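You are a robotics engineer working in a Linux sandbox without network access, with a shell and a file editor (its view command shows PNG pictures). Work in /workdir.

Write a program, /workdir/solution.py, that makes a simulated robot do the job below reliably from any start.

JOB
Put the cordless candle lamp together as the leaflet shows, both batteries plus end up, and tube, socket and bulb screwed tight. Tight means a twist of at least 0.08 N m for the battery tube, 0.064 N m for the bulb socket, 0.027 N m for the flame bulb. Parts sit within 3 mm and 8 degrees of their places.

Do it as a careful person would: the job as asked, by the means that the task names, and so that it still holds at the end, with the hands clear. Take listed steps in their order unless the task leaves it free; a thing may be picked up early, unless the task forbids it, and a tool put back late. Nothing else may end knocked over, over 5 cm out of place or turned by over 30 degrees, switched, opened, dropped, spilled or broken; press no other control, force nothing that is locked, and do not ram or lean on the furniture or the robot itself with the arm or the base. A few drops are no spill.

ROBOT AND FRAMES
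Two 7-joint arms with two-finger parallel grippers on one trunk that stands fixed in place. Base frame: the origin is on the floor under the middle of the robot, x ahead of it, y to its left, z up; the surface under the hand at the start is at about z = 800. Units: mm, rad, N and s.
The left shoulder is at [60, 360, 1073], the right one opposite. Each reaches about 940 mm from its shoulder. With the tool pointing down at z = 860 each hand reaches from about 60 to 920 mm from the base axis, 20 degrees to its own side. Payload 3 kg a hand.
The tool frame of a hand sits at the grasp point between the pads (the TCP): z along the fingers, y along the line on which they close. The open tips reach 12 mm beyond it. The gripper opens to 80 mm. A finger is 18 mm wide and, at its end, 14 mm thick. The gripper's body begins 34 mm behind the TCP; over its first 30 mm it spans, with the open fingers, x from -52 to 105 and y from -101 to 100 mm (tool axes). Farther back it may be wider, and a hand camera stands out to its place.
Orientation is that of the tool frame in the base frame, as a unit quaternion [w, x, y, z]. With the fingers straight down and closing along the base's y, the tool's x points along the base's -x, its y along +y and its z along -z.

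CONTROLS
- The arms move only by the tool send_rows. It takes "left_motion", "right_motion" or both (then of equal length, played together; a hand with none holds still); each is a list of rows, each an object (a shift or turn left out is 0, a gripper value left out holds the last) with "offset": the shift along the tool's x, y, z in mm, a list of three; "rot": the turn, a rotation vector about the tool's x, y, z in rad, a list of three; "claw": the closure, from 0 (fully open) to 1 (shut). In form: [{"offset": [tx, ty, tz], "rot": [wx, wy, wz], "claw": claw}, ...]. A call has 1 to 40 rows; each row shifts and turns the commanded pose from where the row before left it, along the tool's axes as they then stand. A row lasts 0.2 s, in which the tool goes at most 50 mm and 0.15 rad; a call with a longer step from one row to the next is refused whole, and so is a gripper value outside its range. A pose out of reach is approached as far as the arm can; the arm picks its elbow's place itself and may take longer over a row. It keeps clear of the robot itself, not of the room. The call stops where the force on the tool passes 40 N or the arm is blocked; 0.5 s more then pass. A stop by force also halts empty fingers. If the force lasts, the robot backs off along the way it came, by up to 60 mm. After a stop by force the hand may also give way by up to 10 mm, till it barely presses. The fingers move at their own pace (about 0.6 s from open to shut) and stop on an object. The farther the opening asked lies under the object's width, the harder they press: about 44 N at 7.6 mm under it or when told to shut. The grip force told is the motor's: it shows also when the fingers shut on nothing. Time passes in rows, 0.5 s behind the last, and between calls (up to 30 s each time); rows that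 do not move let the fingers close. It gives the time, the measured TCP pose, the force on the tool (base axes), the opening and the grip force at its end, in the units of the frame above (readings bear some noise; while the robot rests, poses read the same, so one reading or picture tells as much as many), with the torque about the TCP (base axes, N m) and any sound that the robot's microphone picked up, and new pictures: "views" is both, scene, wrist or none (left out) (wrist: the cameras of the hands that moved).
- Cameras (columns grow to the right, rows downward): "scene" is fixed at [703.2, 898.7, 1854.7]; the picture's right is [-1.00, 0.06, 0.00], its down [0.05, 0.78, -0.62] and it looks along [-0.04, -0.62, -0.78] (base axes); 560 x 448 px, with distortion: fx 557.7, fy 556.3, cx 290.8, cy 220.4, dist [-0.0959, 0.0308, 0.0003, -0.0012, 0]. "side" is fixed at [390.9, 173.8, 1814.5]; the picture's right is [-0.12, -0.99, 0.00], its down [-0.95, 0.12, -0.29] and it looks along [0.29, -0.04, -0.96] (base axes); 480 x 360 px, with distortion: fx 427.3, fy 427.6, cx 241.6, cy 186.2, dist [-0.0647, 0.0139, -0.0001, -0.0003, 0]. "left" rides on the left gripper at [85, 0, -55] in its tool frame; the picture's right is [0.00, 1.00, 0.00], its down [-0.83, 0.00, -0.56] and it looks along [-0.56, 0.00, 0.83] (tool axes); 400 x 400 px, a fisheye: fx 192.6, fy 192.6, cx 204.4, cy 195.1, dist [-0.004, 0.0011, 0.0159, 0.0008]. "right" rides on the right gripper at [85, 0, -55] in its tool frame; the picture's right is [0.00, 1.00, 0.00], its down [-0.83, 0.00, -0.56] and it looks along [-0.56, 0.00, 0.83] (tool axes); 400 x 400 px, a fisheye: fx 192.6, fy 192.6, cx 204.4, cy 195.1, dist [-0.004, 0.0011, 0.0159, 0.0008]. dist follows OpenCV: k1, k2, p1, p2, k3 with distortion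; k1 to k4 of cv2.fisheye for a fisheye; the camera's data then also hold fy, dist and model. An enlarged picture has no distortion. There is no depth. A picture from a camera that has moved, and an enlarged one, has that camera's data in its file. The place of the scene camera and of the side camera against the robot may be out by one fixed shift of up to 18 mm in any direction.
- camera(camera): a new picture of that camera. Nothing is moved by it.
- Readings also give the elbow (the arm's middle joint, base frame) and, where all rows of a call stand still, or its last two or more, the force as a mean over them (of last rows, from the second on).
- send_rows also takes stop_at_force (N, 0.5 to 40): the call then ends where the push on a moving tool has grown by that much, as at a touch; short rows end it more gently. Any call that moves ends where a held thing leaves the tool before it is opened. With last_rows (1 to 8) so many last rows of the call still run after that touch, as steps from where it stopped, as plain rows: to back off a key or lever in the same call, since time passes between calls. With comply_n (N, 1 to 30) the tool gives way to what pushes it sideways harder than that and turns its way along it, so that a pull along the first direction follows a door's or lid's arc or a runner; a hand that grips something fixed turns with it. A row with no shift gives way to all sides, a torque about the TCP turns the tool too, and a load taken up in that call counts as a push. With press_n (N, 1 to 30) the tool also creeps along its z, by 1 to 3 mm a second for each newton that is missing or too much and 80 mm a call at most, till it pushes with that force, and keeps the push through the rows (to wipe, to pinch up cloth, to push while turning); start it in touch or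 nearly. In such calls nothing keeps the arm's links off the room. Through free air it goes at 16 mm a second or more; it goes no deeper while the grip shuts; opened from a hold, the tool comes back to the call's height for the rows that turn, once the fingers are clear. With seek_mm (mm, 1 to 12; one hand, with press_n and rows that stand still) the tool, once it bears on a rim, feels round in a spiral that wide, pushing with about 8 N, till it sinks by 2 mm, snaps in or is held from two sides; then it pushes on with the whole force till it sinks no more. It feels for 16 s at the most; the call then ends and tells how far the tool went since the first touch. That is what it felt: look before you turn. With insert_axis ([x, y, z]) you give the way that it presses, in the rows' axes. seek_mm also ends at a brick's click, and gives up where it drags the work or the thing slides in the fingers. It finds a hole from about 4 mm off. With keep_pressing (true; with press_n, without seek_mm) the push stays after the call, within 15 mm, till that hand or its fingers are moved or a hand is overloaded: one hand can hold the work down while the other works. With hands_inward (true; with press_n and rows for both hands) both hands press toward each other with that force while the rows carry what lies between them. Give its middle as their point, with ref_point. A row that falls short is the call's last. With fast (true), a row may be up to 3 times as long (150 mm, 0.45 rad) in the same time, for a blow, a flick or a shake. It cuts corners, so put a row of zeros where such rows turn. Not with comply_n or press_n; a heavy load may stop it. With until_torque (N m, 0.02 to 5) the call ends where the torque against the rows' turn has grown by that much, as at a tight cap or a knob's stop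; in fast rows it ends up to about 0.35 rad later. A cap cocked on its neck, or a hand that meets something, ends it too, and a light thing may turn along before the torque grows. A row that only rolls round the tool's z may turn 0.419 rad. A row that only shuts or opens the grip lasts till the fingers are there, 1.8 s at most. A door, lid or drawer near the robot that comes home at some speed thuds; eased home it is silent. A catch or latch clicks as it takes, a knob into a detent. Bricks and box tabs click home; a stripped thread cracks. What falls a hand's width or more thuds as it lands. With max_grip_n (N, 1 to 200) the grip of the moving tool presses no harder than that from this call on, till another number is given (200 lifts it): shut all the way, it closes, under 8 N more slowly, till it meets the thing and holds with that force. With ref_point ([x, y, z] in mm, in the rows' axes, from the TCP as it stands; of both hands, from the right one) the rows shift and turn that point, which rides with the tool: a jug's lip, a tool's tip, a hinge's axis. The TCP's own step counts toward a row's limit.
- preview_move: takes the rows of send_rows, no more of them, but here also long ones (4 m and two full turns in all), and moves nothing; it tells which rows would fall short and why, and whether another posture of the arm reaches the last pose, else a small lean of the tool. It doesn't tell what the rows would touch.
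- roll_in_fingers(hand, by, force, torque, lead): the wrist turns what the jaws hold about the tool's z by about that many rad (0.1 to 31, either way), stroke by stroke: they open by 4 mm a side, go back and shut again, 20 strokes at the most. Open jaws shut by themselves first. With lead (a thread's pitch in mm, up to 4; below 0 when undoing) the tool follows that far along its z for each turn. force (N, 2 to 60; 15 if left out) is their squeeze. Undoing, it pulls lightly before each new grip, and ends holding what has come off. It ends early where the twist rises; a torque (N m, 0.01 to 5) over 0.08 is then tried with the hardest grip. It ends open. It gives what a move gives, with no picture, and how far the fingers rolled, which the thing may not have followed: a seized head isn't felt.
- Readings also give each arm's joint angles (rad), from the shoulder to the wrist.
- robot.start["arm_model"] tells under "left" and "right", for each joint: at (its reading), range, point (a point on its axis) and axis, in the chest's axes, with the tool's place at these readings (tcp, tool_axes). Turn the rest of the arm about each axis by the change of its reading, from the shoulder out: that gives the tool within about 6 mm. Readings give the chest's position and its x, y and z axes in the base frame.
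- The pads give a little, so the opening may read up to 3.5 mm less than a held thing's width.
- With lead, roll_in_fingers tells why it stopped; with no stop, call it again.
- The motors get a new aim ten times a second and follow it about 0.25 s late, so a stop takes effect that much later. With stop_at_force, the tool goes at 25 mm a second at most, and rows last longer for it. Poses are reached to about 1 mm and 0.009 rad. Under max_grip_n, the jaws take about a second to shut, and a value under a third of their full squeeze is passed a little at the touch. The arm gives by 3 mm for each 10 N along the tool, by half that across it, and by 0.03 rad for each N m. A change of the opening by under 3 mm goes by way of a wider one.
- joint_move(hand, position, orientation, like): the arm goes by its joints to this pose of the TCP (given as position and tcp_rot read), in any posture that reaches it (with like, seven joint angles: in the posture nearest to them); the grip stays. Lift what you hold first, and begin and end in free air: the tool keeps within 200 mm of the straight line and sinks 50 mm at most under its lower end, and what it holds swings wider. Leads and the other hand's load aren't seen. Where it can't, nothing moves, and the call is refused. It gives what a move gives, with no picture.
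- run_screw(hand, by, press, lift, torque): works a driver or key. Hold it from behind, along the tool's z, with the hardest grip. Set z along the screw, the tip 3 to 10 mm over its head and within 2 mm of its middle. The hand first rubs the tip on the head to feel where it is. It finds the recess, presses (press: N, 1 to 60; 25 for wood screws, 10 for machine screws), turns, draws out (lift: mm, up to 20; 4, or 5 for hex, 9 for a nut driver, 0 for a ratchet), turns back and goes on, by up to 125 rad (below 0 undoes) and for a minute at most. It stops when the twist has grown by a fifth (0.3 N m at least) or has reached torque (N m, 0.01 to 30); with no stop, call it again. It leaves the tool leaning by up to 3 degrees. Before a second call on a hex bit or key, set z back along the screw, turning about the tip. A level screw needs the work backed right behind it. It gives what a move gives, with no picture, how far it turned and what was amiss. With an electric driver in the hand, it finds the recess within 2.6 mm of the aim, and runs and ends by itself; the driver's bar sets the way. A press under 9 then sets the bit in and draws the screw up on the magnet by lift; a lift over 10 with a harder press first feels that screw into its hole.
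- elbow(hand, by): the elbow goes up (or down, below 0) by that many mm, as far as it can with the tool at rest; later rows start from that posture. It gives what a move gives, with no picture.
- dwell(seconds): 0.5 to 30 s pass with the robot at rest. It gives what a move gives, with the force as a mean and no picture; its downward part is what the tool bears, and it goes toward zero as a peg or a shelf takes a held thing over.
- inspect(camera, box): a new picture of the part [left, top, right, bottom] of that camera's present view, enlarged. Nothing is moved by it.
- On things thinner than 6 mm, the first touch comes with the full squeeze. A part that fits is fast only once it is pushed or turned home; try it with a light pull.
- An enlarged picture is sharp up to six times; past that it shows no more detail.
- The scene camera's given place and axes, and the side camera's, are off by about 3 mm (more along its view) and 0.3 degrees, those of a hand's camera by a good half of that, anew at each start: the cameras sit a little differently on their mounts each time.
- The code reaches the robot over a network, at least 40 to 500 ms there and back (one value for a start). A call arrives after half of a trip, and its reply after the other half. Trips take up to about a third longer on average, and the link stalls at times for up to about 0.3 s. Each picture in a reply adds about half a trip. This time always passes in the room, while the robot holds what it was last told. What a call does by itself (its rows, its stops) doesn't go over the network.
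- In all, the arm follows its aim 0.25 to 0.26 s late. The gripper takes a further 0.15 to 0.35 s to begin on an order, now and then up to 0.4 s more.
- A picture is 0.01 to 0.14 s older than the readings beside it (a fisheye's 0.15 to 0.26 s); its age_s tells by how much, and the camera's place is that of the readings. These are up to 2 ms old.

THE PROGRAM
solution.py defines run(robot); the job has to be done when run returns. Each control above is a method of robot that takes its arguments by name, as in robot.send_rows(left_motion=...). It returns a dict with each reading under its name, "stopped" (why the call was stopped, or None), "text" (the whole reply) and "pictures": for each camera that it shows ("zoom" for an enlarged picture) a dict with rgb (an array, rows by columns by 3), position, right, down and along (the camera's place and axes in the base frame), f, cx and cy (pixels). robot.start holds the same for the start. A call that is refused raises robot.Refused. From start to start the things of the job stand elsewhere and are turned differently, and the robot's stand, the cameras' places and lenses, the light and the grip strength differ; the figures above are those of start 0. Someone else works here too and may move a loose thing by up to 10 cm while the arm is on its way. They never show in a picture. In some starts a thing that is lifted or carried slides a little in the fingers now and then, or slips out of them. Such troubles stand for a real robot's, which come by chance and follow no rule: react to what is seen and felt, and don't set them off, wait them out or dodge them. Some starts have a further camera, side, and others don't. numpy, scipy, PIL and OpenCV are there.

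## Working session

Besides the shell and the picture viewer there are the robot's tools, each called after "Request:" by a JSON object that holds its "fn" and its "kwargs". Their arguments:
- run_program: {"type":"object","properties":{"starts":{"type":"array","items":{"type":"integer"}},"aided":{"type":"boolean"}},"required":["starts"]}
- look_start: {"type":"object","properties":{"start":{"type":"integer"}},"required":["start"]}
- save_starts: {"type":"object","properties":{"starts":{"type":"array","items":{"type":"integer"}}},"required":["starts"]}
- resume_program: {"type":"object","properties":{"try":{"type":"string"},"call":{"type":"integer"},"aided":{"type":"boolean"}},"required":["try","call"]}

Start 0 reads:
clock: 0.0
left_position: [550.0, 303.5, 1060.5]
left_tcp_rot: [0.0, 0.0, 1.0, 0.0]
left_force: [-0.2, 0.6, -0.3]
left_ft_torque: [0.01, 0.01, -0.01]
left_grip_width: 80.1
left_gripper_force: 0.0
left_joint angles: [0.051, -0.15, 0.063, 2.271, 0.01, 1.021, 0.106]
left_elbow: [91.7, 350.3, 1396.4]
right_position: [568.3, -107.4, 1100.8]
right_tcp_rot: [0.0, 0.0, 1.0, 0.0]
right_force: [-0.2, 0.2, 0.5]
right_ft_torque: [-0.01, 0.0, 0.02]
right_grip_width: 80.1
right_gripper_force: 0.0
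right_joint angles: [0.391, 0.038, 0.072, 1.943, -0.003, 1.161, 0.464]
right_elbow: [146.1, -320.3, 1384.5]
chest position: [-0.0, 0.0, 1073.0]
chest axes: [[1.0, -0.0004, 0.0], [0.0004, 1.0, 0.0], [0.0, 0.0, 1.0]]
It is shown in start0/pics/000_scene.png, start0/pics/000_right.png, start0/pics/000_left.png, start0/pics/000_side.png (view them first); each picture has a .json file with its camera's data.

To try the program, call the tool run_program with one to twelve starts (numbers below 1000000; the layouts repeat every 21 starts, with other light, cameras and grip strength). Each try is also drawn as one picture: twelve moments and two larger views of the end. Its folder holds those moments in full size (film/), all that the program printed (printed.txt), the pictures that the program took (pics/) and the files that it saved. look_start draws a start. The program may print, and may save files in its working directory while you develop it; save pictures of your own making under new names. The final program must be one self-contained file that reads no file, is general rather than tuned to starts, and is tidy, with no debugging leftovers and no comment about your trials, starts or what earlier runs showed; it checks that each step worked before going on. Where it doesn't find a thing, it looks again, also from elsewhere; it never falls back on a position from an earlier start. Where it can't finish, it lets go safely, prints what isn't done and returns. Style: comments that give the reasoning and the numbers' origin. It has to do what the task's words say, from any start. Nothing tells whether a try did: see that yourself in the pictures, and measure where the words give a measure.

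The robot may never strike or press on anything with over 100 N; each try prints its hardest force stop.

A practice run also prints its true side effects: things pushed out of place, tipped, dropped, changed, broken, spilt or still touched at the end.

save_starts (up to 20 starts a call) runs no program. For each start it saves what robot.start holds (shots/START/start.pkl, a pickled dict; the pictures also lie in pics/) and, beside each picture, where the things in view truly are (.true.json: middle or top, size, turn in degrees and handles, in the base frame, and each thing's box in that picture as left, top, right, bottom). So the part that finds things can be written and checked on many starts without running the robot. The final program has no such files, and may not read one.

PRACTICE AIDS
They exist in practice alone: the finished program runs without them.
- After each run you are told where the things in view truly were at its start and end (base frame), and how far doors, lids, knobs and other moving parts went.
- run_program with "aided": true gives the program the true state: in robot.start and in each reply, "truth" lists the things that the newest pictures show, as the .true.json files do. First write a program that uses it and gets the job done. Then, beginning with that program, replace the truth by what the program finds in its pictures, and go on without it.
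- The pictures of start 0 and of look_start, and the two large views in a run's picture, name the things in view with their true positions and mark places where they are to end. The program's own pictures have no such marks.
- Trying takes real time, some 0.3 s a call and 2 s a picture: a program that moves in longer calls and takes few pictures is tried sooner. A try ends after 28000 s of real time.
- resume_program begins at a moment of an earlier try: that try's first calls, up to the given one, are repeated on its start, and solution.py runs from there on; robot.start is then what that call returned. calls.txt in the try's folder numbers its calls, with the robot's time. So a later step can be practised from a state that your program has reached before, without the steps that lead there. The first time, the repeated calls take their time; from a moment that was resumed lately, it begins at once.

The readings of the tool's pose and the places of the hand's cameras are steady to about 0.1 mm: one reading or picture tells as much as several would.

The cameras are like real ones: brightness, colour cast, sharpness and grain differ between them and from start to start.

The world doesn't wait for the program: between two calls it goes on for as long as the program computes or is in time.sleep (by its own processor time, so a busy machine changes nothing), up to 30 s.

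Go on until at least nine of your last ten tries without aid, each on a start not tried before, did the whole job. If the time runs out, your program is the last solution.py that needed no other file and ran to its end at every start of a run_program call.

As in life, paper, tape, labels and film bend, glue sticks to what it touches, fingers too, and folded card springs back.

```bash
cd /workdir; ls -laR . | head -60; nproc; free -g; python3 -c "import cv2, scipy, numpy; print(cv2.__version__, scipy.__version__, numpy.__version__)"
```

```text
.:
total 16
drwxr-xr-x  4 agent agent 4096 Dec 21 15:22 .
drwxr-xr-x 22 root  root  4096 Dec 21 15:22 ..
drwxr-xr-x  2 agent agent 4096 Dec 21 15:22 pics
drwxr-xr-x  3 agent agent 4096 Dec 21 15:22 start0

./pics:
total 8
drwxr-xr-x 2 agent agent 4096 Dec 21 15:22 .
drwxr-xr-x 4 agent agent 4096 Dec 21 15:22 ..

./start0:
total 12
drwxr-xr-x 3 agent agent 4096 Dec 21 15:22 .
drwxr-xr-x 4 agent agent 4096 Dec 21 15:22 ..
drwxr-xr-x 2 agent agent 4096 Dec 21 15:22 pics

./start0/pics:
total 960
drwxr-xr-x 2 agent agent   4096 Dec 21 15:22 .
drwxr-xr-x 3 agent agent   4096 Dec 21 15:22 ..
-rw-r--r-- 1 agent agent    267 Jan  1  1970 000_left.json
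-rw-r--r-- 1 agent agent 205847 Jan  1  1970 000_left.png
-rw-r--r-- 1 agent agent    271 Jan  1  1970 000_right.json
-rw-r--r-- 1 agent agent 186865 Jan  1  1970 000_right.png
-rw-r--r-- 1 agent agent    275 Jan  1  1970 000_scene.json
-rw-r--r-- 1 agent agent 330119 Jan  1  1970 000_scene.png
-rw-r--r-- 1 agent agent    277 Jan  1  1970 000_side.json
-rw-r--r-- 1 agent agent 227836 Jan  1  1970 000_side.png
2
               total        used        free      shared  buff/cache   available
Mem:               3           0           3           0           0           3
Swap:              0           0           0
4.12.0 1.16.1 2.3.5
```

View /workdir/start0/pics/000_scene.png

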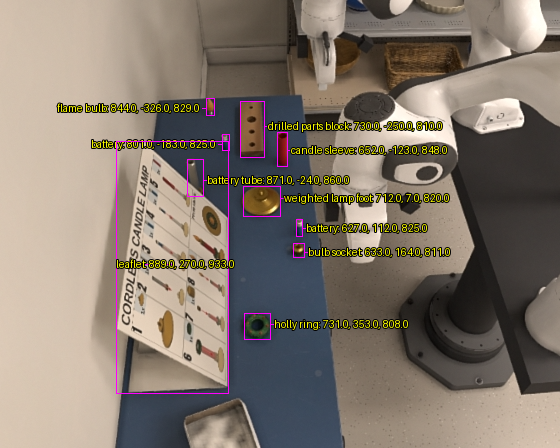

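View /workdir/start0/pics/000_right.png

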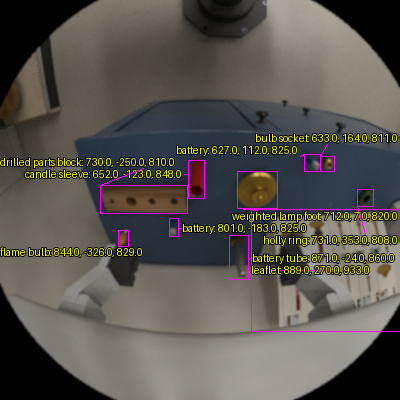

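View /workdir/start0/pics/000_left.png

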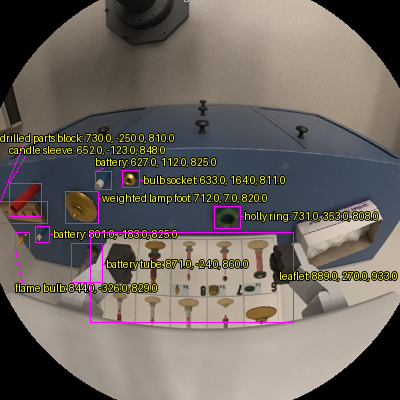

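View /workdir/start0/pics/000_side.png

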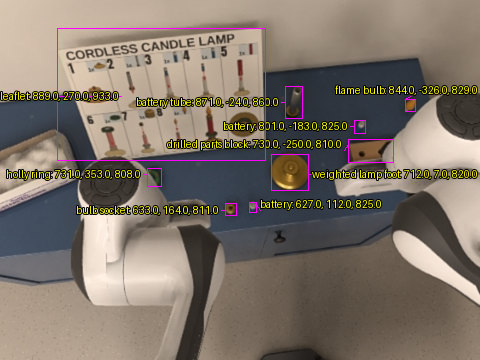

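Request:
{"fn": "save_starts", "kwargs": {"starts": [0,1,2,3,4,5,6,7,8,9,10,11,12,13,14,15,16,17,18,19]}}

```text
shots/0: start.pkl, pics/000_scene.true.json, pics/000_right.true.json, pics/000_left.true.json, pics/000_side.true.json
shots/1: start.pkl, pics/000_scene.true.json, pics/000_right.true.json, pics/000_left.true.json, pics/000_side.true.json
shots/2: start.pkl, pics/000_scene.true.json, pics/000_right.true.json, pics/000_left.true.json, pics/000_side.true.json
shots/3: start.pkl, pics/000_scene.true.json, pics/000_right.true.json, pics/000_left.true.json, pics/000_side.true.json
shots/4: start.pkl, pics/000_scene.true.json, pics/000_right.true.json, pics/000_left.true.json, pics/000_side.true.json
shots/5: start.pkl, pics/000_scene.true.json, pics/000_right.true.json, pics/000_left.true.json, pics/000_side.true.json
shots/6: start.pkl, pics/000_scene.true.json, pics/000_right.true.json, pics/000_left.true.json, pics/000_side.true.json
shots/7: start.pkl, pics/000_scene.true.json, pics/000_right.true.json, pics/000_left.true.json, pics/000_side.true.json
shots/8: start.pkl, pics/000_scene.true.json, pics/000_right.true.json, pics/000_left.true.json, pics/000_side.true.json
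shots/9: start.pkl, pics/000_scene.true.json, pics/000_right.true.json, pics/000_left.true.json, pics/000_side.true.json
shots/10: start.pkl, pics/000_scene.true.json, pics/000_right.true.json, pics/000_left.true.json, pics/000_side.true.json
shots/11: start.pkl, pics/000_scene.true.json, pics/000_right.true.json, pics/000_left.true.json, pics/000_side.true.json
shots/12: start.pkl, pics/000_scene.true.json, pics/000_right.true.json, pics/000_left.true.json, pics/000_side.true.json
shots/13: start.pkl, pics/000_scene.true.json, pics/000_right.true.json, pics/000_left.true.json, pics/000_side.true.json
shots/14: start.pkl, pics/000_scene.true.json, pics/000_right.true.json, pics/000_left.true.json, pics/000_side.true.json
shots/15: start.pkl, pics/000_scene.true.json, pics/000_right.true.json, pics/000_left.true.json, pics/000_side.true.json
shots/16: start.pkl, pics/000_scene.true.json, pics/000_right.true.json, pics/000_left.true.json, pics/000_side.true.json
shots/17: start.pkl, pics/000_scene.true.json, pics/000_right.true.json, pics/000_left.true.json, pics/000_side.true.json
shots/18: start.pkl, pics/000_scene.true.json, pics/000_right.true.json, pics/000_left.true.json, pics/000_side.true.json
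shots/19: start.pkl, pics/000_scene.true.json, pics/000_right.true.json, pics/000_left.true.json, pics/000_side.true.json
```

```bash
cd /workdir; cat start0/pics/*.json
```

```text
{"position": [464.5, 302.6, 1114.9], "right": [0.0018, 1.0, -0.001], "down": [0.8265, -0.0009, 0.563], "along": [0.563, -0.0018, -0.8265], "f": 192.6, "cx": 204.4, "cy": 195.1, "fy": 192.6, "dist": [-0.004, 0.0011, 0.0159, 0.0008], "model": "fisheye", "age_s": 0.192}{"position": [482.0, -107.4, 1156.2], "right": [0.0016, 1.0, -0.0009], "down": [0.8264, -0.0008, 0.5632], "along": [0.5632, -0.0017, -0.8264], "f": 192.6, "cx": 204.4, "cy": 195.1, "fy": 192.6, "dist": [-0.004, 0.0011, 0.0159, 0.0008], "model": "fisheye", "age_s": 0.174}{"position": [703.2, 898.7, 1854.7], "right": [-0.9979, 0.0649, 0.0], "down": [0.0508, 0.7807, -0.6229], "along": [-0.0404, -0.6216, -0.7823], "f": 557.7, "cx": 290.8, "cy": 220.4, "fy": 556.3, "dist": [-0.0959, 0.0308, 0.0003, -0.0012, 0], "model": "radial", "age_s": 0.019}{"position": [390.9, 173.8, 1814.5], "right": [-0.1238, -0.9923, 0.0], "down": [-0.9504, 0.1185, -0.2875], "along": [0.2853, -0.0356, -0.9578], "f": 427.3, "cx": 241.6, "cy": 186.2, "fy": 427.6, "dist": [-0.0647, 0.0139, -0.0001, -0.0003, 0], "model": "radial", "age_s": 0.047}
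```

```bash
cd /workdir; ls shots/0/pics; cat shots/0/pics/000_scene.true.json; python3 -c "
import pickle
s=pickle.load(open('shots/0/start.pkl','rb'))
for k,v in s.items():
    if k=='pictures':
        for c,p in v.items(): print(c,{a:(b.shape if a=='rgb' else b) for a,b in p.items()})
    else: print(k,repr(v))
"
```

```text
000_left.json
000_left.png
000_left.true.json
000_right.json
000_right.png
000_right.true.json
000_scene.json
000_scene.png
000_scene.true.json
000_side.json
000_side.png
000_side.true.json
{"time_s": 0.0, "things": [{"name": "weighted lamp foot", "centre": [712.0, 7.0, 820.0], "size": [94.0, 94.0, 40.0], "yaw": -61.0, "tilt": 0, "foot_top_z": [800.0, 840.0], "box": [243, 186, 280, 216]}, {"name": "battery", "centre": [801.0, -183.0, 825.0], "size": [14.0, 14.0, 50.0], "yaw": -78.0, "tilt": 0, "foot_top_z": [800.0, 850.0], "box": [222, 134, 229, 150]}, {"name": "battery", "centre": [627.0, 112.0, 825.0], "size": [14.0, 14.0, 50.0], "yaw": 124.0, "tilt": 0, "foot_top_z": [800.0, 850.0], "box": [296, 219, 302, 236]}, {"name": "candle sleeve", "centre": [652.0, -123.0, 848.0], "size": [25.0, 25.0, 96.0], "yaw": -138.0, "tilt": 0, "foot_top_z": [800.0, 896.0], "box": [277, 132, 287, 166]}, {"name": "holly ring", "centre": [731.0, 353.0, 808.0], "size": [52.0, 52.0, 16.0], "yaw": 167.0, "tilt": 0, "foot_top_z": [800.0, 816.0], "box": [244, 313, 270, 339]}, {"name": "battery tube", "centre": [871.0, -24.0, 860.0], "size": [32.0, 32.0, 120.0], "yaw": 111.0, "tilt": 0, "foot_top_z": [800.0, 920.0], "box": [187, 159, 203, 196]}, {"name": "bulb socket", "centre": [633.0, 164.0, 811.0], "size": [26.0, 26.0, 22.0], "yaw": 15.0, "tilt": 0, "foot_top_z": [800.0, 822.0], "box": [293, 243, 304, 257]}, {"name": "flame bulb", "centre": [844.0, -326.0, 829.0], "size":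 [21.0, 21.0, 59.0], "yaw": 154.0, "tilt": 0, "foot_top_z": [800.0, 859.0], "box": [206, 98, 214, 115]}, {"name": "drilled parts block", "centre": [730.0, -250.0, 810.0], "size": [200.0, 60.0, 20.0], "yaw": -90.0, "tilt": 0, "foot_top_z": [800.0, 820.0], "box": [240, 101, 264, 157]}, {"name": "leaflet", "centre": [889.0, 270.0, 933.0], "size": [420.0, 193.0, 265.0], "yaw": -90.0, "tilt": 0, "foot_top_z": [800.0, 1065.0], "box": [116, 141, 228, 393]}]}stopped None
text 'clock: 0.0\nleft_position: [550.0, 303.5, 1060.5]\nleft_tcp_rot: [0.0, 0.0, 1.0, 0.0]\nleft_force: [-0.2, 0.6, -0.3]\nleft_ft_torque: [0.01, 0.01, -0.01]\nleft_grip_width: 80.1\nleft_gripper_force: 0.0\nleft_joint angles: [0.051, -0.15, 0.063, 2.271, 0.01, 1.021, 0.106]\nleft_elbow: [91.7, 350.3, 1396.4]\nright_position: [568.3, -107.4, 1100.8]\nright_tcp_rot: [0.0, 0.0, 1.0, 0.0]\nright_force: [-0.2, 0.2, 0.5]\nright_ft_torque: [-0.01, 0.0, 0.02]\nright_grip_width: 80.1\nright_gripper_force: 0.0\nright_joint angles: [0.391, 0.038, 0.072, 1.943, -0.003, 1.161, 0.464]\nright_elbow: [146.1, -320.3, 1384.5]\nchest position: [-0.0, 0.0, 1073.0]\nchest axes: [[1.0, -0.0004, 0.0], [0.0004, 1.0, 0.0], [0.0, 0.0, 1.0]]'
clock 0.0
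left_position [550.0, 303.5, 1060.5]
left_tcp_rot [0.0, 0.0, 1.0, 0.0]
left_force [-0.2, 0.6, -0.3]
left_ft_torque [0.01, 0.01, -0.01]
left_grip_width 80.1
left_gripper_force 0.0
left_joint angles [0.051, -0.15, 0.063, 2.271, 0.01, 1.021, 0.106]
left_elbow [91.7, 350.3, 1396.4]
right_position [568.3, -107.4, 1100.8]
right_tcp_rot [0.0, 0.0, 1.0, 0.0]
right_force [-0.2, 0.2, 0.5]
right_ft_torque [-0.01, 0.0, 0.02]
right_grip_width 80.1
right_gripper_force 0.0
right_joint angles [0.391, 0.038, 0.072, 1.943, -0.003, 1.161, 0.464]
right_elbow [146.1, -320.3, 1384.5]
chest position [-0.0, 0.0, 1073.0]
chest axes [[1.0, -0.0004, 0.0], [0.0004, 1.0, 0.0], [0.0, 0.0, 1.0]]
scene {'position': array([ 703.2,  898.7, 1854.7]), 'right': array([-0.9979,  0.0649,  0.    ]), 'down': array([ 0.0508,  0.7807, -0.6229]), 'along': array([-0.0404, -0.6216, -0.7823]), 'f': 557.7, 'cx': 290.8, 'cy': 220.4, 'fy': 556.3, 'dist': array([-0.0959,  0.0308,  0.0003, -0.0012,  0.    ]), 'model': 'radial', 'age_s': 0.019, 'rgb': (448, 560, 3)}
right {'position': array([ 482. , -107.4, 1156.2]), 'right': array([ 1.6e-03,  1.0e+00, -9.0e-04]), 'down': array([ 8.264e-01, -8.000e-04,  5.632e-01]), 'along': array([ 0.5632, -0.0017, -0.8264]), 'f': 192.6, 'cx': 204.4, 'cy': 195.1, 'fy': 192.6, 'dist': array([-0.004 ,  0.0011,  0.0159,  0.0008]), 'model': 'fisheye', 'age_s': 0.174, 'rgb': (400, 400, 3)}
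left {'position': array([ 464.5,  302.6, 1114.9]), 'right': array([ 0.0018,  1.    , -0.001 ]), 'down': array([ 0.8265, -0.0009,  0.563 ]), 'along': array([ 0.563 , -0.0018, -0.8265]), 'f': 192.6, 'cx': 204.4, 'cy': 195.1, 'fy': 192.6, 'dist': array([-0.004 ,  0.0011,  0.0159,  0.0008]), 'model': 'fisheye', 'age_s': 0.192, 'rgb': (400, 400, 3)}
side {'position': array([ 390.9,  173.8, 1814.5]), 'right': array([-0.1238, -0.9923,  0.    ]), 'down': array([-0.9504,  0.1185, -0.2875]), 'along': array([ 0.2853, -0.0356, -0.9578]), 'f': 427.3, 'cx': 241.6, 'cy': 186.2, 'fy': 427.6, 'dist': array([-0.0647,  0.0139, -0.0001, -0.0003,  0.    ]), 'model': 'radial', 'age_s': 0.047, 'rgb': (360, 480, 3)}
arm_model {'left': {'at': [0.05027, -0.14957, 0.06213, 2.27015, 0.01082, 1.02084, 0.10559], 'range': [[-2.86234, 2.86234], [-1.72788, 1.72788], [-2.86234, 2.86234], [0.10472, 3.03687], [-2.86234, 2.86234], [-0.57596, 3.12414], [-3.64774, 2.07694]], 'point': [[60.0, 360.0, 0.0], [60.0, 360.0, 0.0], [13.0, 362.4, 312.5], [94.0, 353.2, 324.7], [462.4, 313.1, 194.4], [462.4, 313.1, 194.4], [549.9, 303.8, 87.4]], 'axis': [[0.0, 0.0, -1.0], [0.0502, 0.9987, 0.0], [0.1488, -0.0075, -0.9888], [0.1114, 0.9937, 0.0092], [-0.8477, 0.0902, 0.5227], [0.1058, 0.9944, 0.0], [0.0001, 0.0, 1.0]], 'slides': [False, False, False, False, False, False, False], 'tcp': [549.8, 303.8, -12.6], 'tool_axes': [[-1.0, 0.0003, 0.0001], [0.0003, 1.0, 0.0], [-0.0001, 0.0, -1.0]]}, 'right': {'at': [0.39043, 0.03857, 0.07226, 1.94308, -0.00314, 1.15995, 0.46426], 'range': [[-2.86234, 2.86234], [-1.72788, 1.72788], [-2.86234, 2.86234], [0.10472, 3.03687], [-2.86234, 2.86234], [-0.57596, 3.12414], [-3.64774, 2.07694]], 'point': [[60.0, -360.0, 0.0], [60.0, -360.0, 0.0], [71.3, -355.4, 315.8], [145.1, -318.6, 312.6], [489.5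, -146.5, 234.9], [489.5, -146.5, 234.9], [568.2, -107.2, 127.9]], 'axis': [[0.0, 0.0, 1.0], [-0.3806, 0.9247, 0.0], [0.0357, 0.0147, 0.9993], [-0.4463, 0.8949, 0.0028], [0.82, 0.4101, -0.3993], [-0.4474, 0.8943, -0.0001], [0.0001, 0.0, -1.0]], 'slides': [False, False, False, False, False, False, False], 'tcp': [568.2, -107.2, 27.9], 'tool_axes': [[-1.0, 0.0004, -0.0001], [0.0004, 1.0, 0.0], [0.0001, 0.0, -1.0]]}}
```

```bash
cd /workdir; mkdir -p tmp; python3 -c "
import pickle, numpy as np, cv2
for g in range(2):
    ims=[]
    for i in range(g*9,g*9+9):
        s=pickle.load(open(f'shots/{i}/start.pkl','rb'))
        im=s['pictures']['scene']['rgb'][:,:,::-1].copy()
        im=cv2.resize(im,(560,448))
        cv2.putText(im,str(i)+' '+','.join(s['pictures']),(5,20),0,0.6,(0,0,255),2)
        ims.append(im)
    cv2.imwrite(f'tmp/sheet{g}.png',np.vstack([np.hstack(ims[k:k+3]) for k in (0,3,6)]))
"
```

```text
(no output)
```

View /workdir/tmp/sheet0.png

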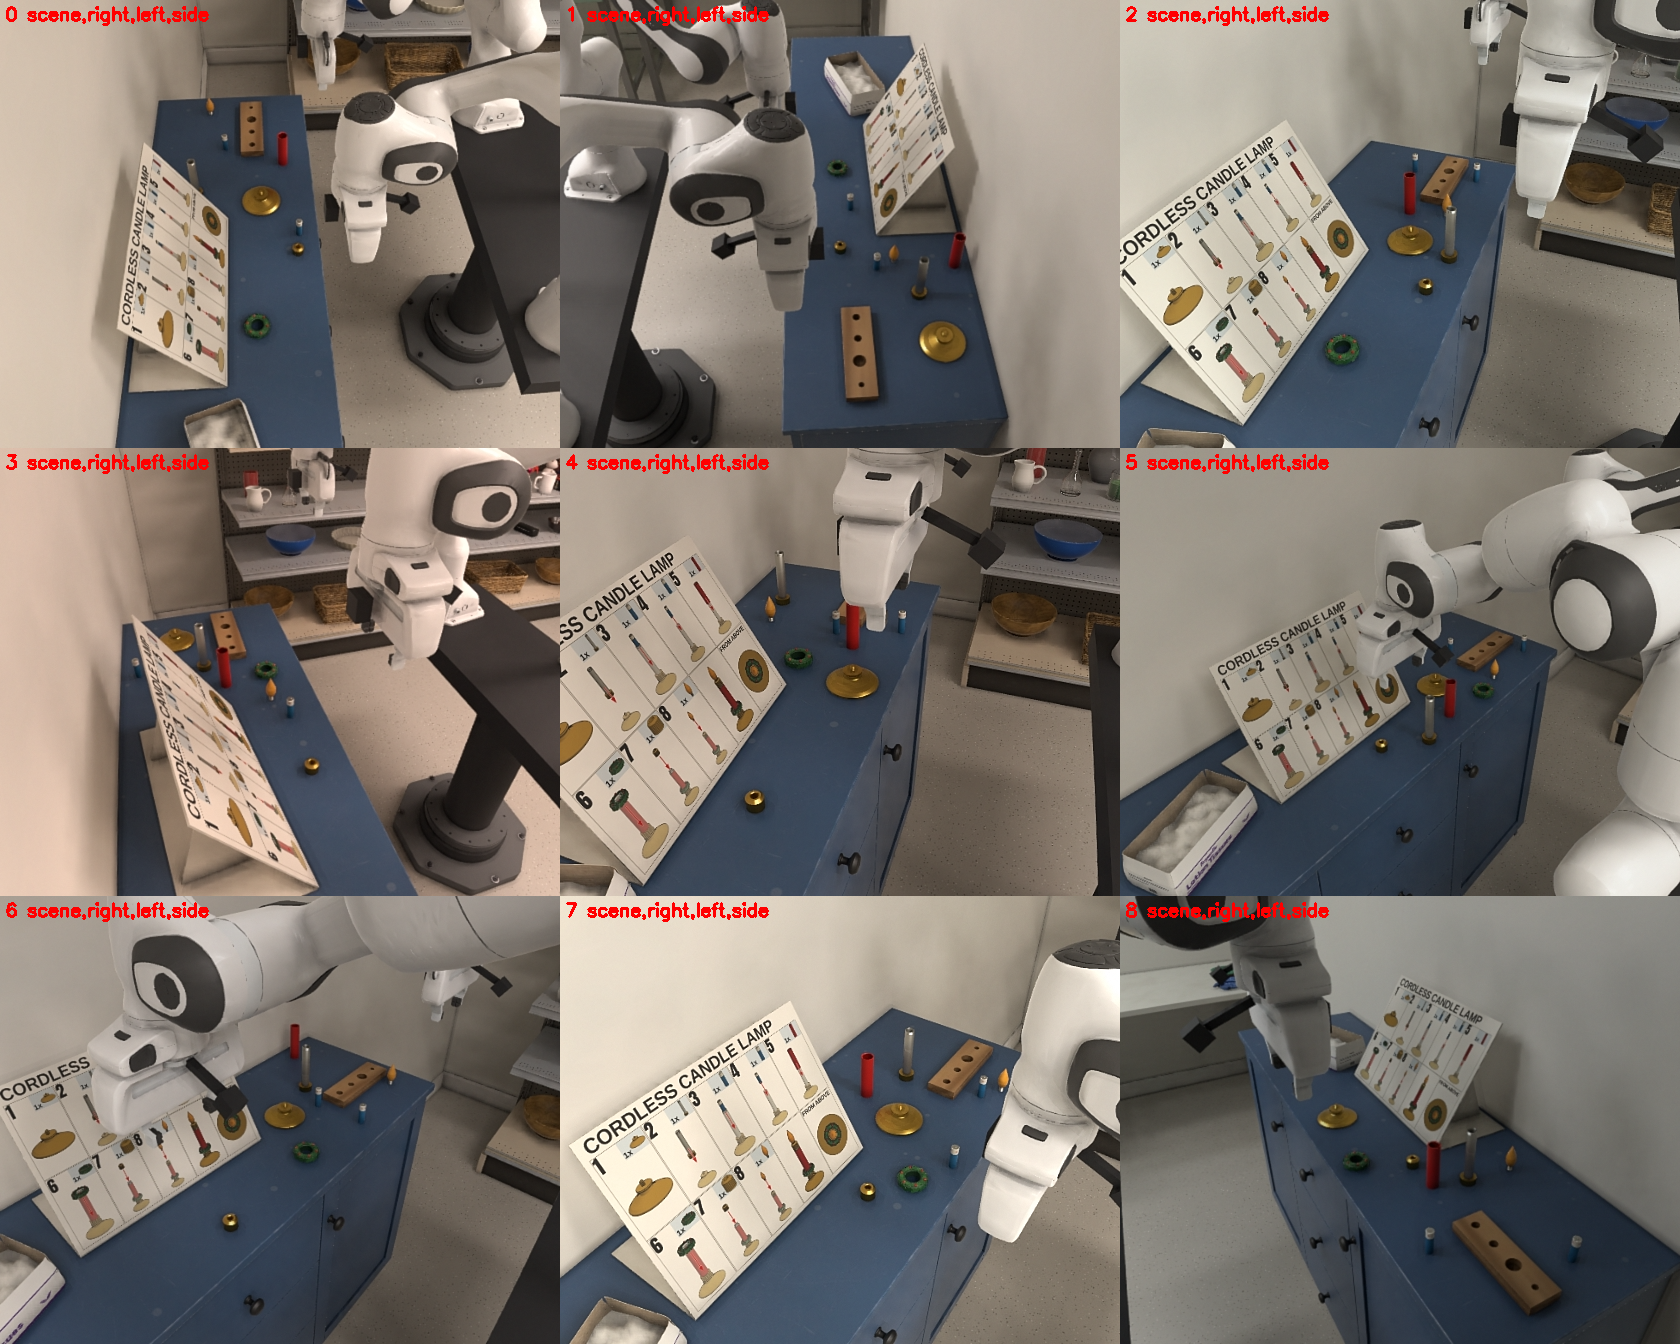

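View /workdir/tmp/sheet1.png

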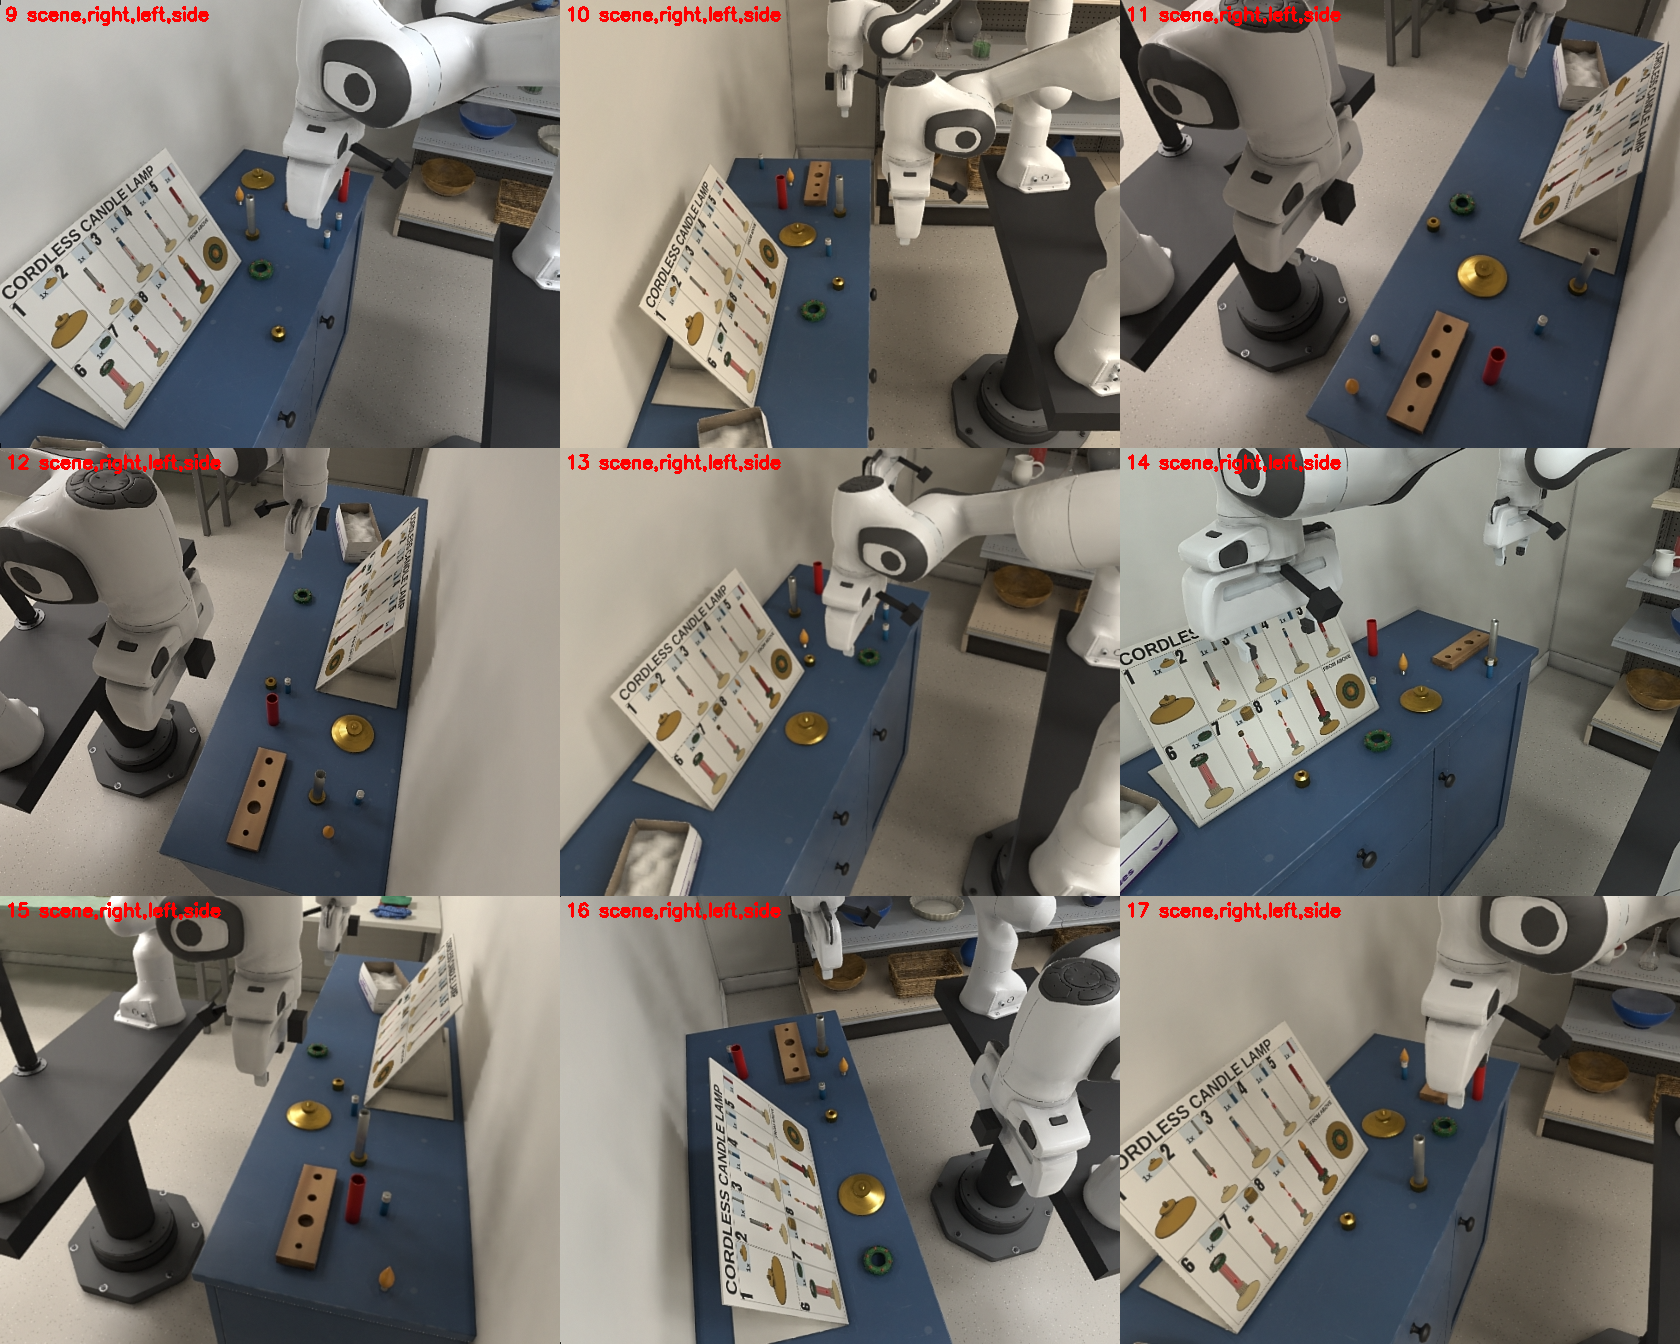

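```bash
cd /workdir; python3 -c "
import pickle, json, glob, numpy as np
for i in range(20):
    s=pickle.load(open(f'shots/{i}/start.pkl','rb'))
    th={}
    for f in glob.glob(f'shots/{i}/pics/*.true.json'):
        for t in json.load(open(f))['things']:
            th[(t['name'],tuple(t['centre']))]=t
    print(i, list(s['pictures']), 'L',s['left_position'],'R',s['right_position'],'ch',s['chest position'],s['chest axes'][0], 'cam',s['pictures']['scene']['position'])
    print('    ',' | '.join(f\"{k[0].split()[-1]} {int(k[1][0])},{int(k[1][1])},{int(t['foot_top_z'][0])} {'x'.join(str(int(v)) for v in t['size'][1:])}\"+(f\" y{int(t['yaw'])}\" if k[0].split()[-1] in('block','leaflet') else '')+(' TILT' if t['tilt'] else '') for k,t in sorted(th.items())))
"
```

```text
0 ['scene', 'right', 'left', 'side'] L [550.0, 303.5, 1060.5] R [568.3, -107.4, 1100.8] ch [-0.0, 0.0, 1073.0] [1.0, -0.0004, 0.0] cam [ 703.2  898.7 1854.7]
     battery 627,112,800 14x50 | battery 801,-183,800 14x50 | tube 871,-24,800 32x120 | socket 633,164,800 26x22 | sleeve 652,-123,800 25x96 | block 730,-250,800 60x20 y-90 | bulb 844,-326,800 21x59 | ring 731,353,800 52x16 | leaflet 889,270,800 193x265 y-90 | foot 712,7,800 94x40
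1 ['scene', 'right', 'left', 'side'] L [521.3, 168.1, 1045.2] R [570.1, -275.5, 1113.4] ch [0.0, 0.1, 1072.9] [1.0, 0.0, 0.0] cam [ 626.4 -796.3 1803.5]
     battery 687,152,800 14x50 | battery 735,-36,800 14x50 | tube 820,-112,800 32x120 | socket 656,21,800 26x22 | sleeve 911,-36,800 25x96 | block 680,-250,800 60x20 y-90 | bulb 775,-20,800 21x59 | ring 662,295,800 52x16 | leaflet 839,270,800 193x265 y-90 | foot 852,-233,800 94x40
2 ['scene', 'right', 'left', 'side'] L [463.3, 311.1, 1146.6] R [650.0, -208.6, 1129.6] ch [0.1, -0.0, 1073.1] [1.0, -0.0004, 0.0] cam [ 426.4  804.4 1446.7]
     battery 662,-234,800 14x50 | battery 820,-227,800 14x50 | tube 636,73,800 32x120 | socket 647,175,800 26x22 | sleeve 767,-52,800 25x96 | block 730,-200,800 60x20 y-90 | bulb 684,-64,800 21x59 | ring 723,359,800 52x16 | foot 726,51,800 94x40
3 ['scene', 'right', 'left', 'side'] L [571.6, 196.5, 1087.1] R [498.9, -332.9, 1115.8] ch [0.0, 0.0, 1072.9] [1.0, -0.0004, 0.0] cam [ 838.2  648.4 1435.6]
     battery 655,25,800 14x50 | battery 956,-198,800 14x50 | tube 804,-187,800 32x120 | socket 657,170,800 26x22 | sleeve 765,-112,800 25x96 | block 730,-300,800 60x20 y-90 | bulb 680,-35,800 21x59 | ring 668,-128,800 52x16 | leaflet 837,186,800 193x265 y-83 | foot 860,-318,800 94x40
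4 ['scene', 'right', 'left', 'side'] L [488.8, 229.3, 1112.9] R [586.2, -309.1, 1048.9] ch [-0.1, 0.2, 1072.8] [1.0, -0.0004, 0.0] cam [ 370.7  730.6 1387.5]
     battery 568,-209,800 14x50 | battery 693,-164,800 14x50 | tube 851,-251,800 32x120 | socket 644,299,800 26x22 | sleeve 645,-126,800 25x96 | block 680,-300,800 60x20 y-90 | bulb 838,-164,800 21x59 | ring 725,-43,800 52x16 | leaflet 811,246,800 193x265 y-90 | foot 607,-9,800 94x40
5 ['scene', 'right', 'left', 'side'] L [569.0, 200.2, 1046.4] R [472.8, -302.0, 1096.4] ch [-0.1, -0.2, 1073.0] [1.0, -0.0004, 0.0] cam [  11.6  863.3 1629.8]Traceback (most recent call last):
  File "<string>", line 10, in <module>
    print('    ',' | '.join(f"{k[0].split()[-1]} {int(k[1][0])},{int(k[1][1])},{int(t['foot_top_z'][0])} {'x'.join(str(int(v)) for v in t['size'][1:])}"+(f" y{int(t['yaw'])}" if k[0].split()[-1] in('block','leaflet') else '')+(' TILT' if t['tilt'] else '') for k,t in sorted(th.items())))
                 ~~~~~~~~~~^^^^^^^^^^^^^^^^^^^^^^^^^^^^^^^^^^^^^^^^^^^^^^^^^^^^^^^^^^^^^^^^^^^^^^^^^^^^^^^^^^^^^^^^^^^^^^^^^^^^^^^^^^^^^^^^^^^^^^^^^^^^^^^^^^^^^^^^^^^^^^^^^^^^^^^^^^^^^^^^^^^^^^^^^^^^^^^^^^^^^^^^^^^^^^^^^^^^^^^^^^^^^^^^^^^^^^^^^^^^^^^^^^^^^^^^^^^^^^^^^^^^^^^^^^^^^^^^^^^^
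  File "<string>", line 10, in <genexpr>
    print('    ',' | '.join(f"{k[0].split()[-1]} {int(k[1][0])},{int(k[1][1])},{int(t['foot_top_z'][0])} {'x'.join(str(int(v)) for v in t['size'][1:])}"+(f" y{int(t['yaw'])}" if k[0].split()[-1] in('block','leaflet') else '')+(' TILT' if t['tilt'] else '') for k,t in sorted(th.items())))
                                                                                    ~^^^^^^^^^^^^^^
KeyError: 'foot_top_z'
```

```bash
cd /workdir; cat > tmp/lay.py <<'E'
import pickle, json, glob, numpy as np, sys
for i in range(5,20):
    s=pickle.load(open(f'shots/{i}/start.pkl','rb'))
    th={}
    for f in glob.glob(f'shots/{i}/pics/*.true.json'):
        for t in json.load(open(f))['things']:
            if 'foot_top_z' not in t: print('   ODD',f,t); continue
            th[(t['name'],tuple(t['centre']))]=t
    print(i, len(s['pictures']), 'L',s['left_position'],'R',s['right_position'])
    print('    ',' | '.join(f"{k[0].split()[-1]} {int(k[1][0])},{int(k[1][1])}"+(f" z{t['foot_top_z'][0]}" if t['foot_top_z'][0]!=800 else '')+(f" y{int(t['yaw'])}" if k[0].split()[-1] in('block','leaflet') else '')+(' TILT' if t['tilt'] else '') for k,t in sorted(th.items())), len(set(tuple(t['size']) for t in th.values())))
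E
python3 tmp/lay.py
```

```text
   ODD shots/5/pics/000_side.true.json {'name': 'top wrapping sideboard drawer', 'centre': [674.0, 250.0, 630.0], 'handles': [[518.0, 250.0, 660.0]], 'moves': 'slides', 'axis': [-1.0, 0.0, 0.0], 'now': 0.0, 'shut_open': [0.0, 308.0]}
   ODD shots/5/pics/000_scene.true.json {'name': 'top wrapping sideboard drawer', 'centre': [674.0, 250.0, 630.0], 'handles': [[518.0, 250.0, 660.0]], 'moves': 'slides', 'axis': [-1.0, 0.0, 0.0], 'now': 0.0, 'shut_open': [0.0, 308.0], 'box': [196, 295, 341, 457]}
   ODD shots/5/pics/000_right.true.json {'name': 'top wrapping sideboard drawer', 'centre': [674.0, 250.0, 630.0], 'handles': [[518.0, 250.0, 660.0]], 'moves': 'slides', 'axis': [-1.0, 0.0, 0.0], 'now': 0.0, 'shut_open': [0.0, 308.0], 'box': [299, 131, 415, 167]}
   ODD shots/5/pics/000_left.true.json {'name': 'top wrapping sideboard drawer', 'centre': [674.0, 250.0, 630.0], 'handles': [[518.0, 250.0, 660.0]], 'moves': 'slides', 'axis': [-1.0, 0.0, 0.0], 'now': 0.0, 'shut_open': [0.0, 308.0], 'box': [124, 95, 321, 117]}
5 4 L [569.0, 200.2, 1046.4] R [472.8, -302.0, 1096.4]
     battery 606,-380 | battery 757,-235 | tube 578,98 | socket 641,187 | sleeve 598,-8 | block 680,-300 y-90 | bulb 596,-207 | ring 582,-133 | leaflet 787,229 y-88 | foot 694,-80 9
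6 4 L [583.3, 342.9, 1081.9] R [483.0, -239.6, 1075.2]
     battery 589,-131 | battery 704,-122 | tube 772,-159 | socket 598,272 | sleeve 898,-271 | block 680,-250 y-90 | bulb 619,-319 | ring 614,38 | leaflet 823,269 y-93 | box 729,651 | foot 735,-35 10
7 4 L [493.7, 207.9, 1065.2] R [492.9, -256.3, 1129.3]
     battery 667,-31 | battery 709,-246 | tube 869,-213 | socket 755,113 | sleeve 907,-116 | block 780,-300 y-90 | bulb 680,-285 | ring 707,43 | foot 810,-84 8
8 4 L [557.5, 216.0, 1096.8] R [468.3, -215.7, 1142.5]
     battery 640,-273 | battery 832,-403 | tube 801,-154 | socket 731,-58 | sleeve 735,-130 | block 730,-350 y-90 | bulb 896,-165 | ring 633,2 | leaflet 889,170 y-90 | foot 666,190 9
9 4 L [507.5, 92.4, 1130.0] R [493.1, -332.0, 1128.8]
     battery 562,-230 | battery 568,-157 | tube 745,-129 | socket 575,118 | sleeve 585,-352 | block 680,-350 y-90 | bulb 830,-233 | ring 677,-27 | leaflet 829,170 y-91 | foot 833,-352 9
10 4 L [472.4, 302.8, 1061.7] R [600.6, -233.4, 1041.0]
     battery 631,101 | battery 857,-289 | tube 611,-65 | socket 601,211 | sleeve 767,-93 | block 680,-200 y-90 | bulb 758,-199 | ring 650,294 | leaflet 830,329 y-92 | foot 713,31 9
11 4 L [647.6, 221.8, 1081.0] R [521.8, -307.7, 1114.7]
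     battery 583,-304 | battery 824,-157 | tube 867,-41 | socket 566,-17 | sleeve 775,-271 | block 680,-300 y-90 | bulb 583,-384 | ring 599,59 | leaflet 833,229 y-91 | foot 696,-88 9
   ODD shots/12/pics/000_side.true.json {'name': 'top wrapping sideboard drawer', 'centre': [674.0, 200.0, 630.0], 'handles': [[518.0, 200.0, 660.0]], 'moves': 'slides', 'axis': [-1.0, 0.0, 0.0], 'now': 0.0, 'shut_open': [0.0, 308.0], 'box': [95, 235, 200, 373]}
   ODD shots/12/pics/000_scene.true.json {'name': 'top wrapping sideboard drawer', 'centre': [674.0, 200.0, 630.0], 'handles': [[518.0, 200.0, 660.0]], 'moves': 'slides', 'axis': [-1.0, 0.0, 0.0], 'now': 0.0, 'shut_open': [0.0, 308.0]}
   ODD shots/12/pics/000_right.true.json {'name': 'top wrapping sideboard drawer', 'centre': [674.0, 200.0, 630.0], 'handles': [[518.0, 200.0, 660.0]], 'moves': 'slides', 'axis': [-1.0, 0.0, 0.0], 'now': 0.0, 'shut_open': [0.0, 308.0], 'box': [291, 91, 388, 124]}
   ODD shots/12/pics/000_left.true.json {'name': 'top wrapping sideboard drawer', 'centre': [674.0, 200.0, 630.0], 'handles': [[518.0, 200.0, 660.0]], 'moves': 'slides', 'axis': [-1.0, 0.0, 0.0], 'now': 0.0, 'shut_open': [0.0, 308.0], 'box': [218, 59, 234, 64]}
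12 4 L [639.7, 154.7, 1050.9] R [586.0, -334.4, 1148.1]
     battery 668,-87 | battery 871,-306 | tube 791,-319 | socket 625,-80 | sleeve 659,-173 | block 680,-350 y-90 | bulb 828,-386 | ring 624,235 | leaflet 827,142 y-90 | foot 835,-158 9
13 4 L [531.2, 235.9, 1097.5] R [640.9, -225.1, 1135.6]
     battery 584,-101 | battery 611,-183 | tube 847,-111 | socket 726,55 | sleeve 828,-231 | block 680,-200 y-90 | bulb 765,2 | ring 596,-12 | leaflet 821,299 y-90 | foot 645,251 9
14 4 L [579.1, 314.2, 1125.4] R [562.5, -278.2, 1093.7]
     battery 564,-234 | battery 728,-1 | tube 593,-293 | socket 643,277 | sleeve 862,-144 | block 680,-300 y-90 | bulb 735,-115 | ring 610,115 | leaflet 784,237 y-91 | box 729,602 | foot 632,-51 10
   ODD shots/15/pics/000_side.true.json {'name': 'top wrapping sideboard drawer', 'centre': [674.0, 200.0, 630.0], 'handles': [[518.0, 200.0, 660.0]], 'moves': 'slides', 'axis': [-1.0, 0.0, 0.0], 'now': 0.0, 'shut_open': [0.0, 308.0], 'box': [124, 237, 320, 376]}
   ODD shots/15/pics/000_scene.true.json {'name': 'top wrapping sideboard drawer', 'centre': [674.0, 200.0, 630.0], 'handles': [[518.0, 200.0, 660.0]], 'moves': 'slides', 'axis': [-1.0, 0.0, 0.0], 'now': 0.0, 'shut_open': [0.0, 308.0]}
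   ODD shots/15/pics/000_right.true.json {'name': 'top wrapping sideboard drawer', 'centre': [674.0, 200.0, 630.0], 'handles': [[518.0, 200.0, 660.0]], 'moves': 'slides', 'axis': [-1.0, 0.0, 0.0], 'now': 0.0, 'shut_open': [0.0, 308.0], 'box': [284, 87, 394, 125]}
   ODD shots/15/pics/000_left.true.json {'name': 'top wrapping sideboard drawer', 'centre': [674.0, 200.0, 630.0], 'handles': [[518.0, 200.0, 660.0]], 'moves': 'slides', 'axis': [-1.0, 0.0, 0.0], 'now': 0.0, 'shut_open': [0.0, 308.0], 'box': [204, 72, 220, 82]}
15 4 L [614.3, 183.7, 1057.7] R [593.6, -262.0, 1041.3]
     battery 716,-61 | battery 801,-314 | tube 743,-198 | socket 668,27 | sleeve 752,-337 | block 680,-350 y-90 | bulb 816,-457 | ring 594,164 | leaflet 829,180 y-90 | foot 625,-90 9
16 4 L [441.3, 354.7, 1088.1] R [607.5, -82.9, 1145.7]
     battery 632,-37 | battery 830,-215 | tube 602,-186 | socket 625,28 | sleeve 809,-154 | block 680,-200 y-90 | bulb 567,-98 | ring 614,374 | leaflet 785,258 y-91 | foot 608,233 9
17 4 L [505.8, 201.7, 1132.3] R [601.7, -330.5, 1073.0]
     battery 777,-218 | battery 895,-56 | tube 609,105 | socket 686,236 | sleeve 590,-208 | block 680,-250 y-90 | bulb 795,-258 | ring 621,-69 | leaflet 834,265 y-90 | foot 747,-35 9
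18 4 L [631.4, 129.4, 1124.0] R [448.6, -284.0, 1092.5]
     battery 575,-310 | battery 809,-402 | tube 773,-94 | socket 668,75 | sleeve 675,4 | block 680,-300 y-90 | bulb 739,-40 | ring 869,-97 | leaflet 831,215 y-92 | foot 617,-104 9
19 4 L [515.4, 202.9, 1051.3] R [590.1, -305.1, 1143.5]
     battery 777,-9 | battery 794,-75 | tube 616,-171 | socket 606,91 | sleeve 789,-131 | block 680,-250 y-90 | bulb 829,-346 | ring 708,-19 | leaflet 774,249 y-93 | foot 835,-227 9
```

```bash
cd /workdir; cat > solution.py <<'E'
import numpy as np, cv2
def save(n, p):
    cv2.imwrite(n + '.png', p['rgb'][:, :, ::-1])
    print(n, p['rgb'].shape, {k: v for k, v in p.items() if k != 'rgb'})
def run(robot):
    for i, b in enumerate([[0,170,170,340],[130,100,300,270],[60,270,230,440],[170,190,320,340],[285,120,375,210],[305,190,375,250],[290,260,380,320],[400,160,460,220]]):
        r = robot.inspect(camera='scene', box=b)
        print(r['text'])
        save(f'z{i}', r['pictures']['zoom'])
    r = robot.inspect(camera='left', box=[150,150,250,250])
    print(r['text'])
    save('zl', r['pictures']['zoom'])
    r = robot.camera(camera='left')
    print(r)
E
```

```text
(no output)
```

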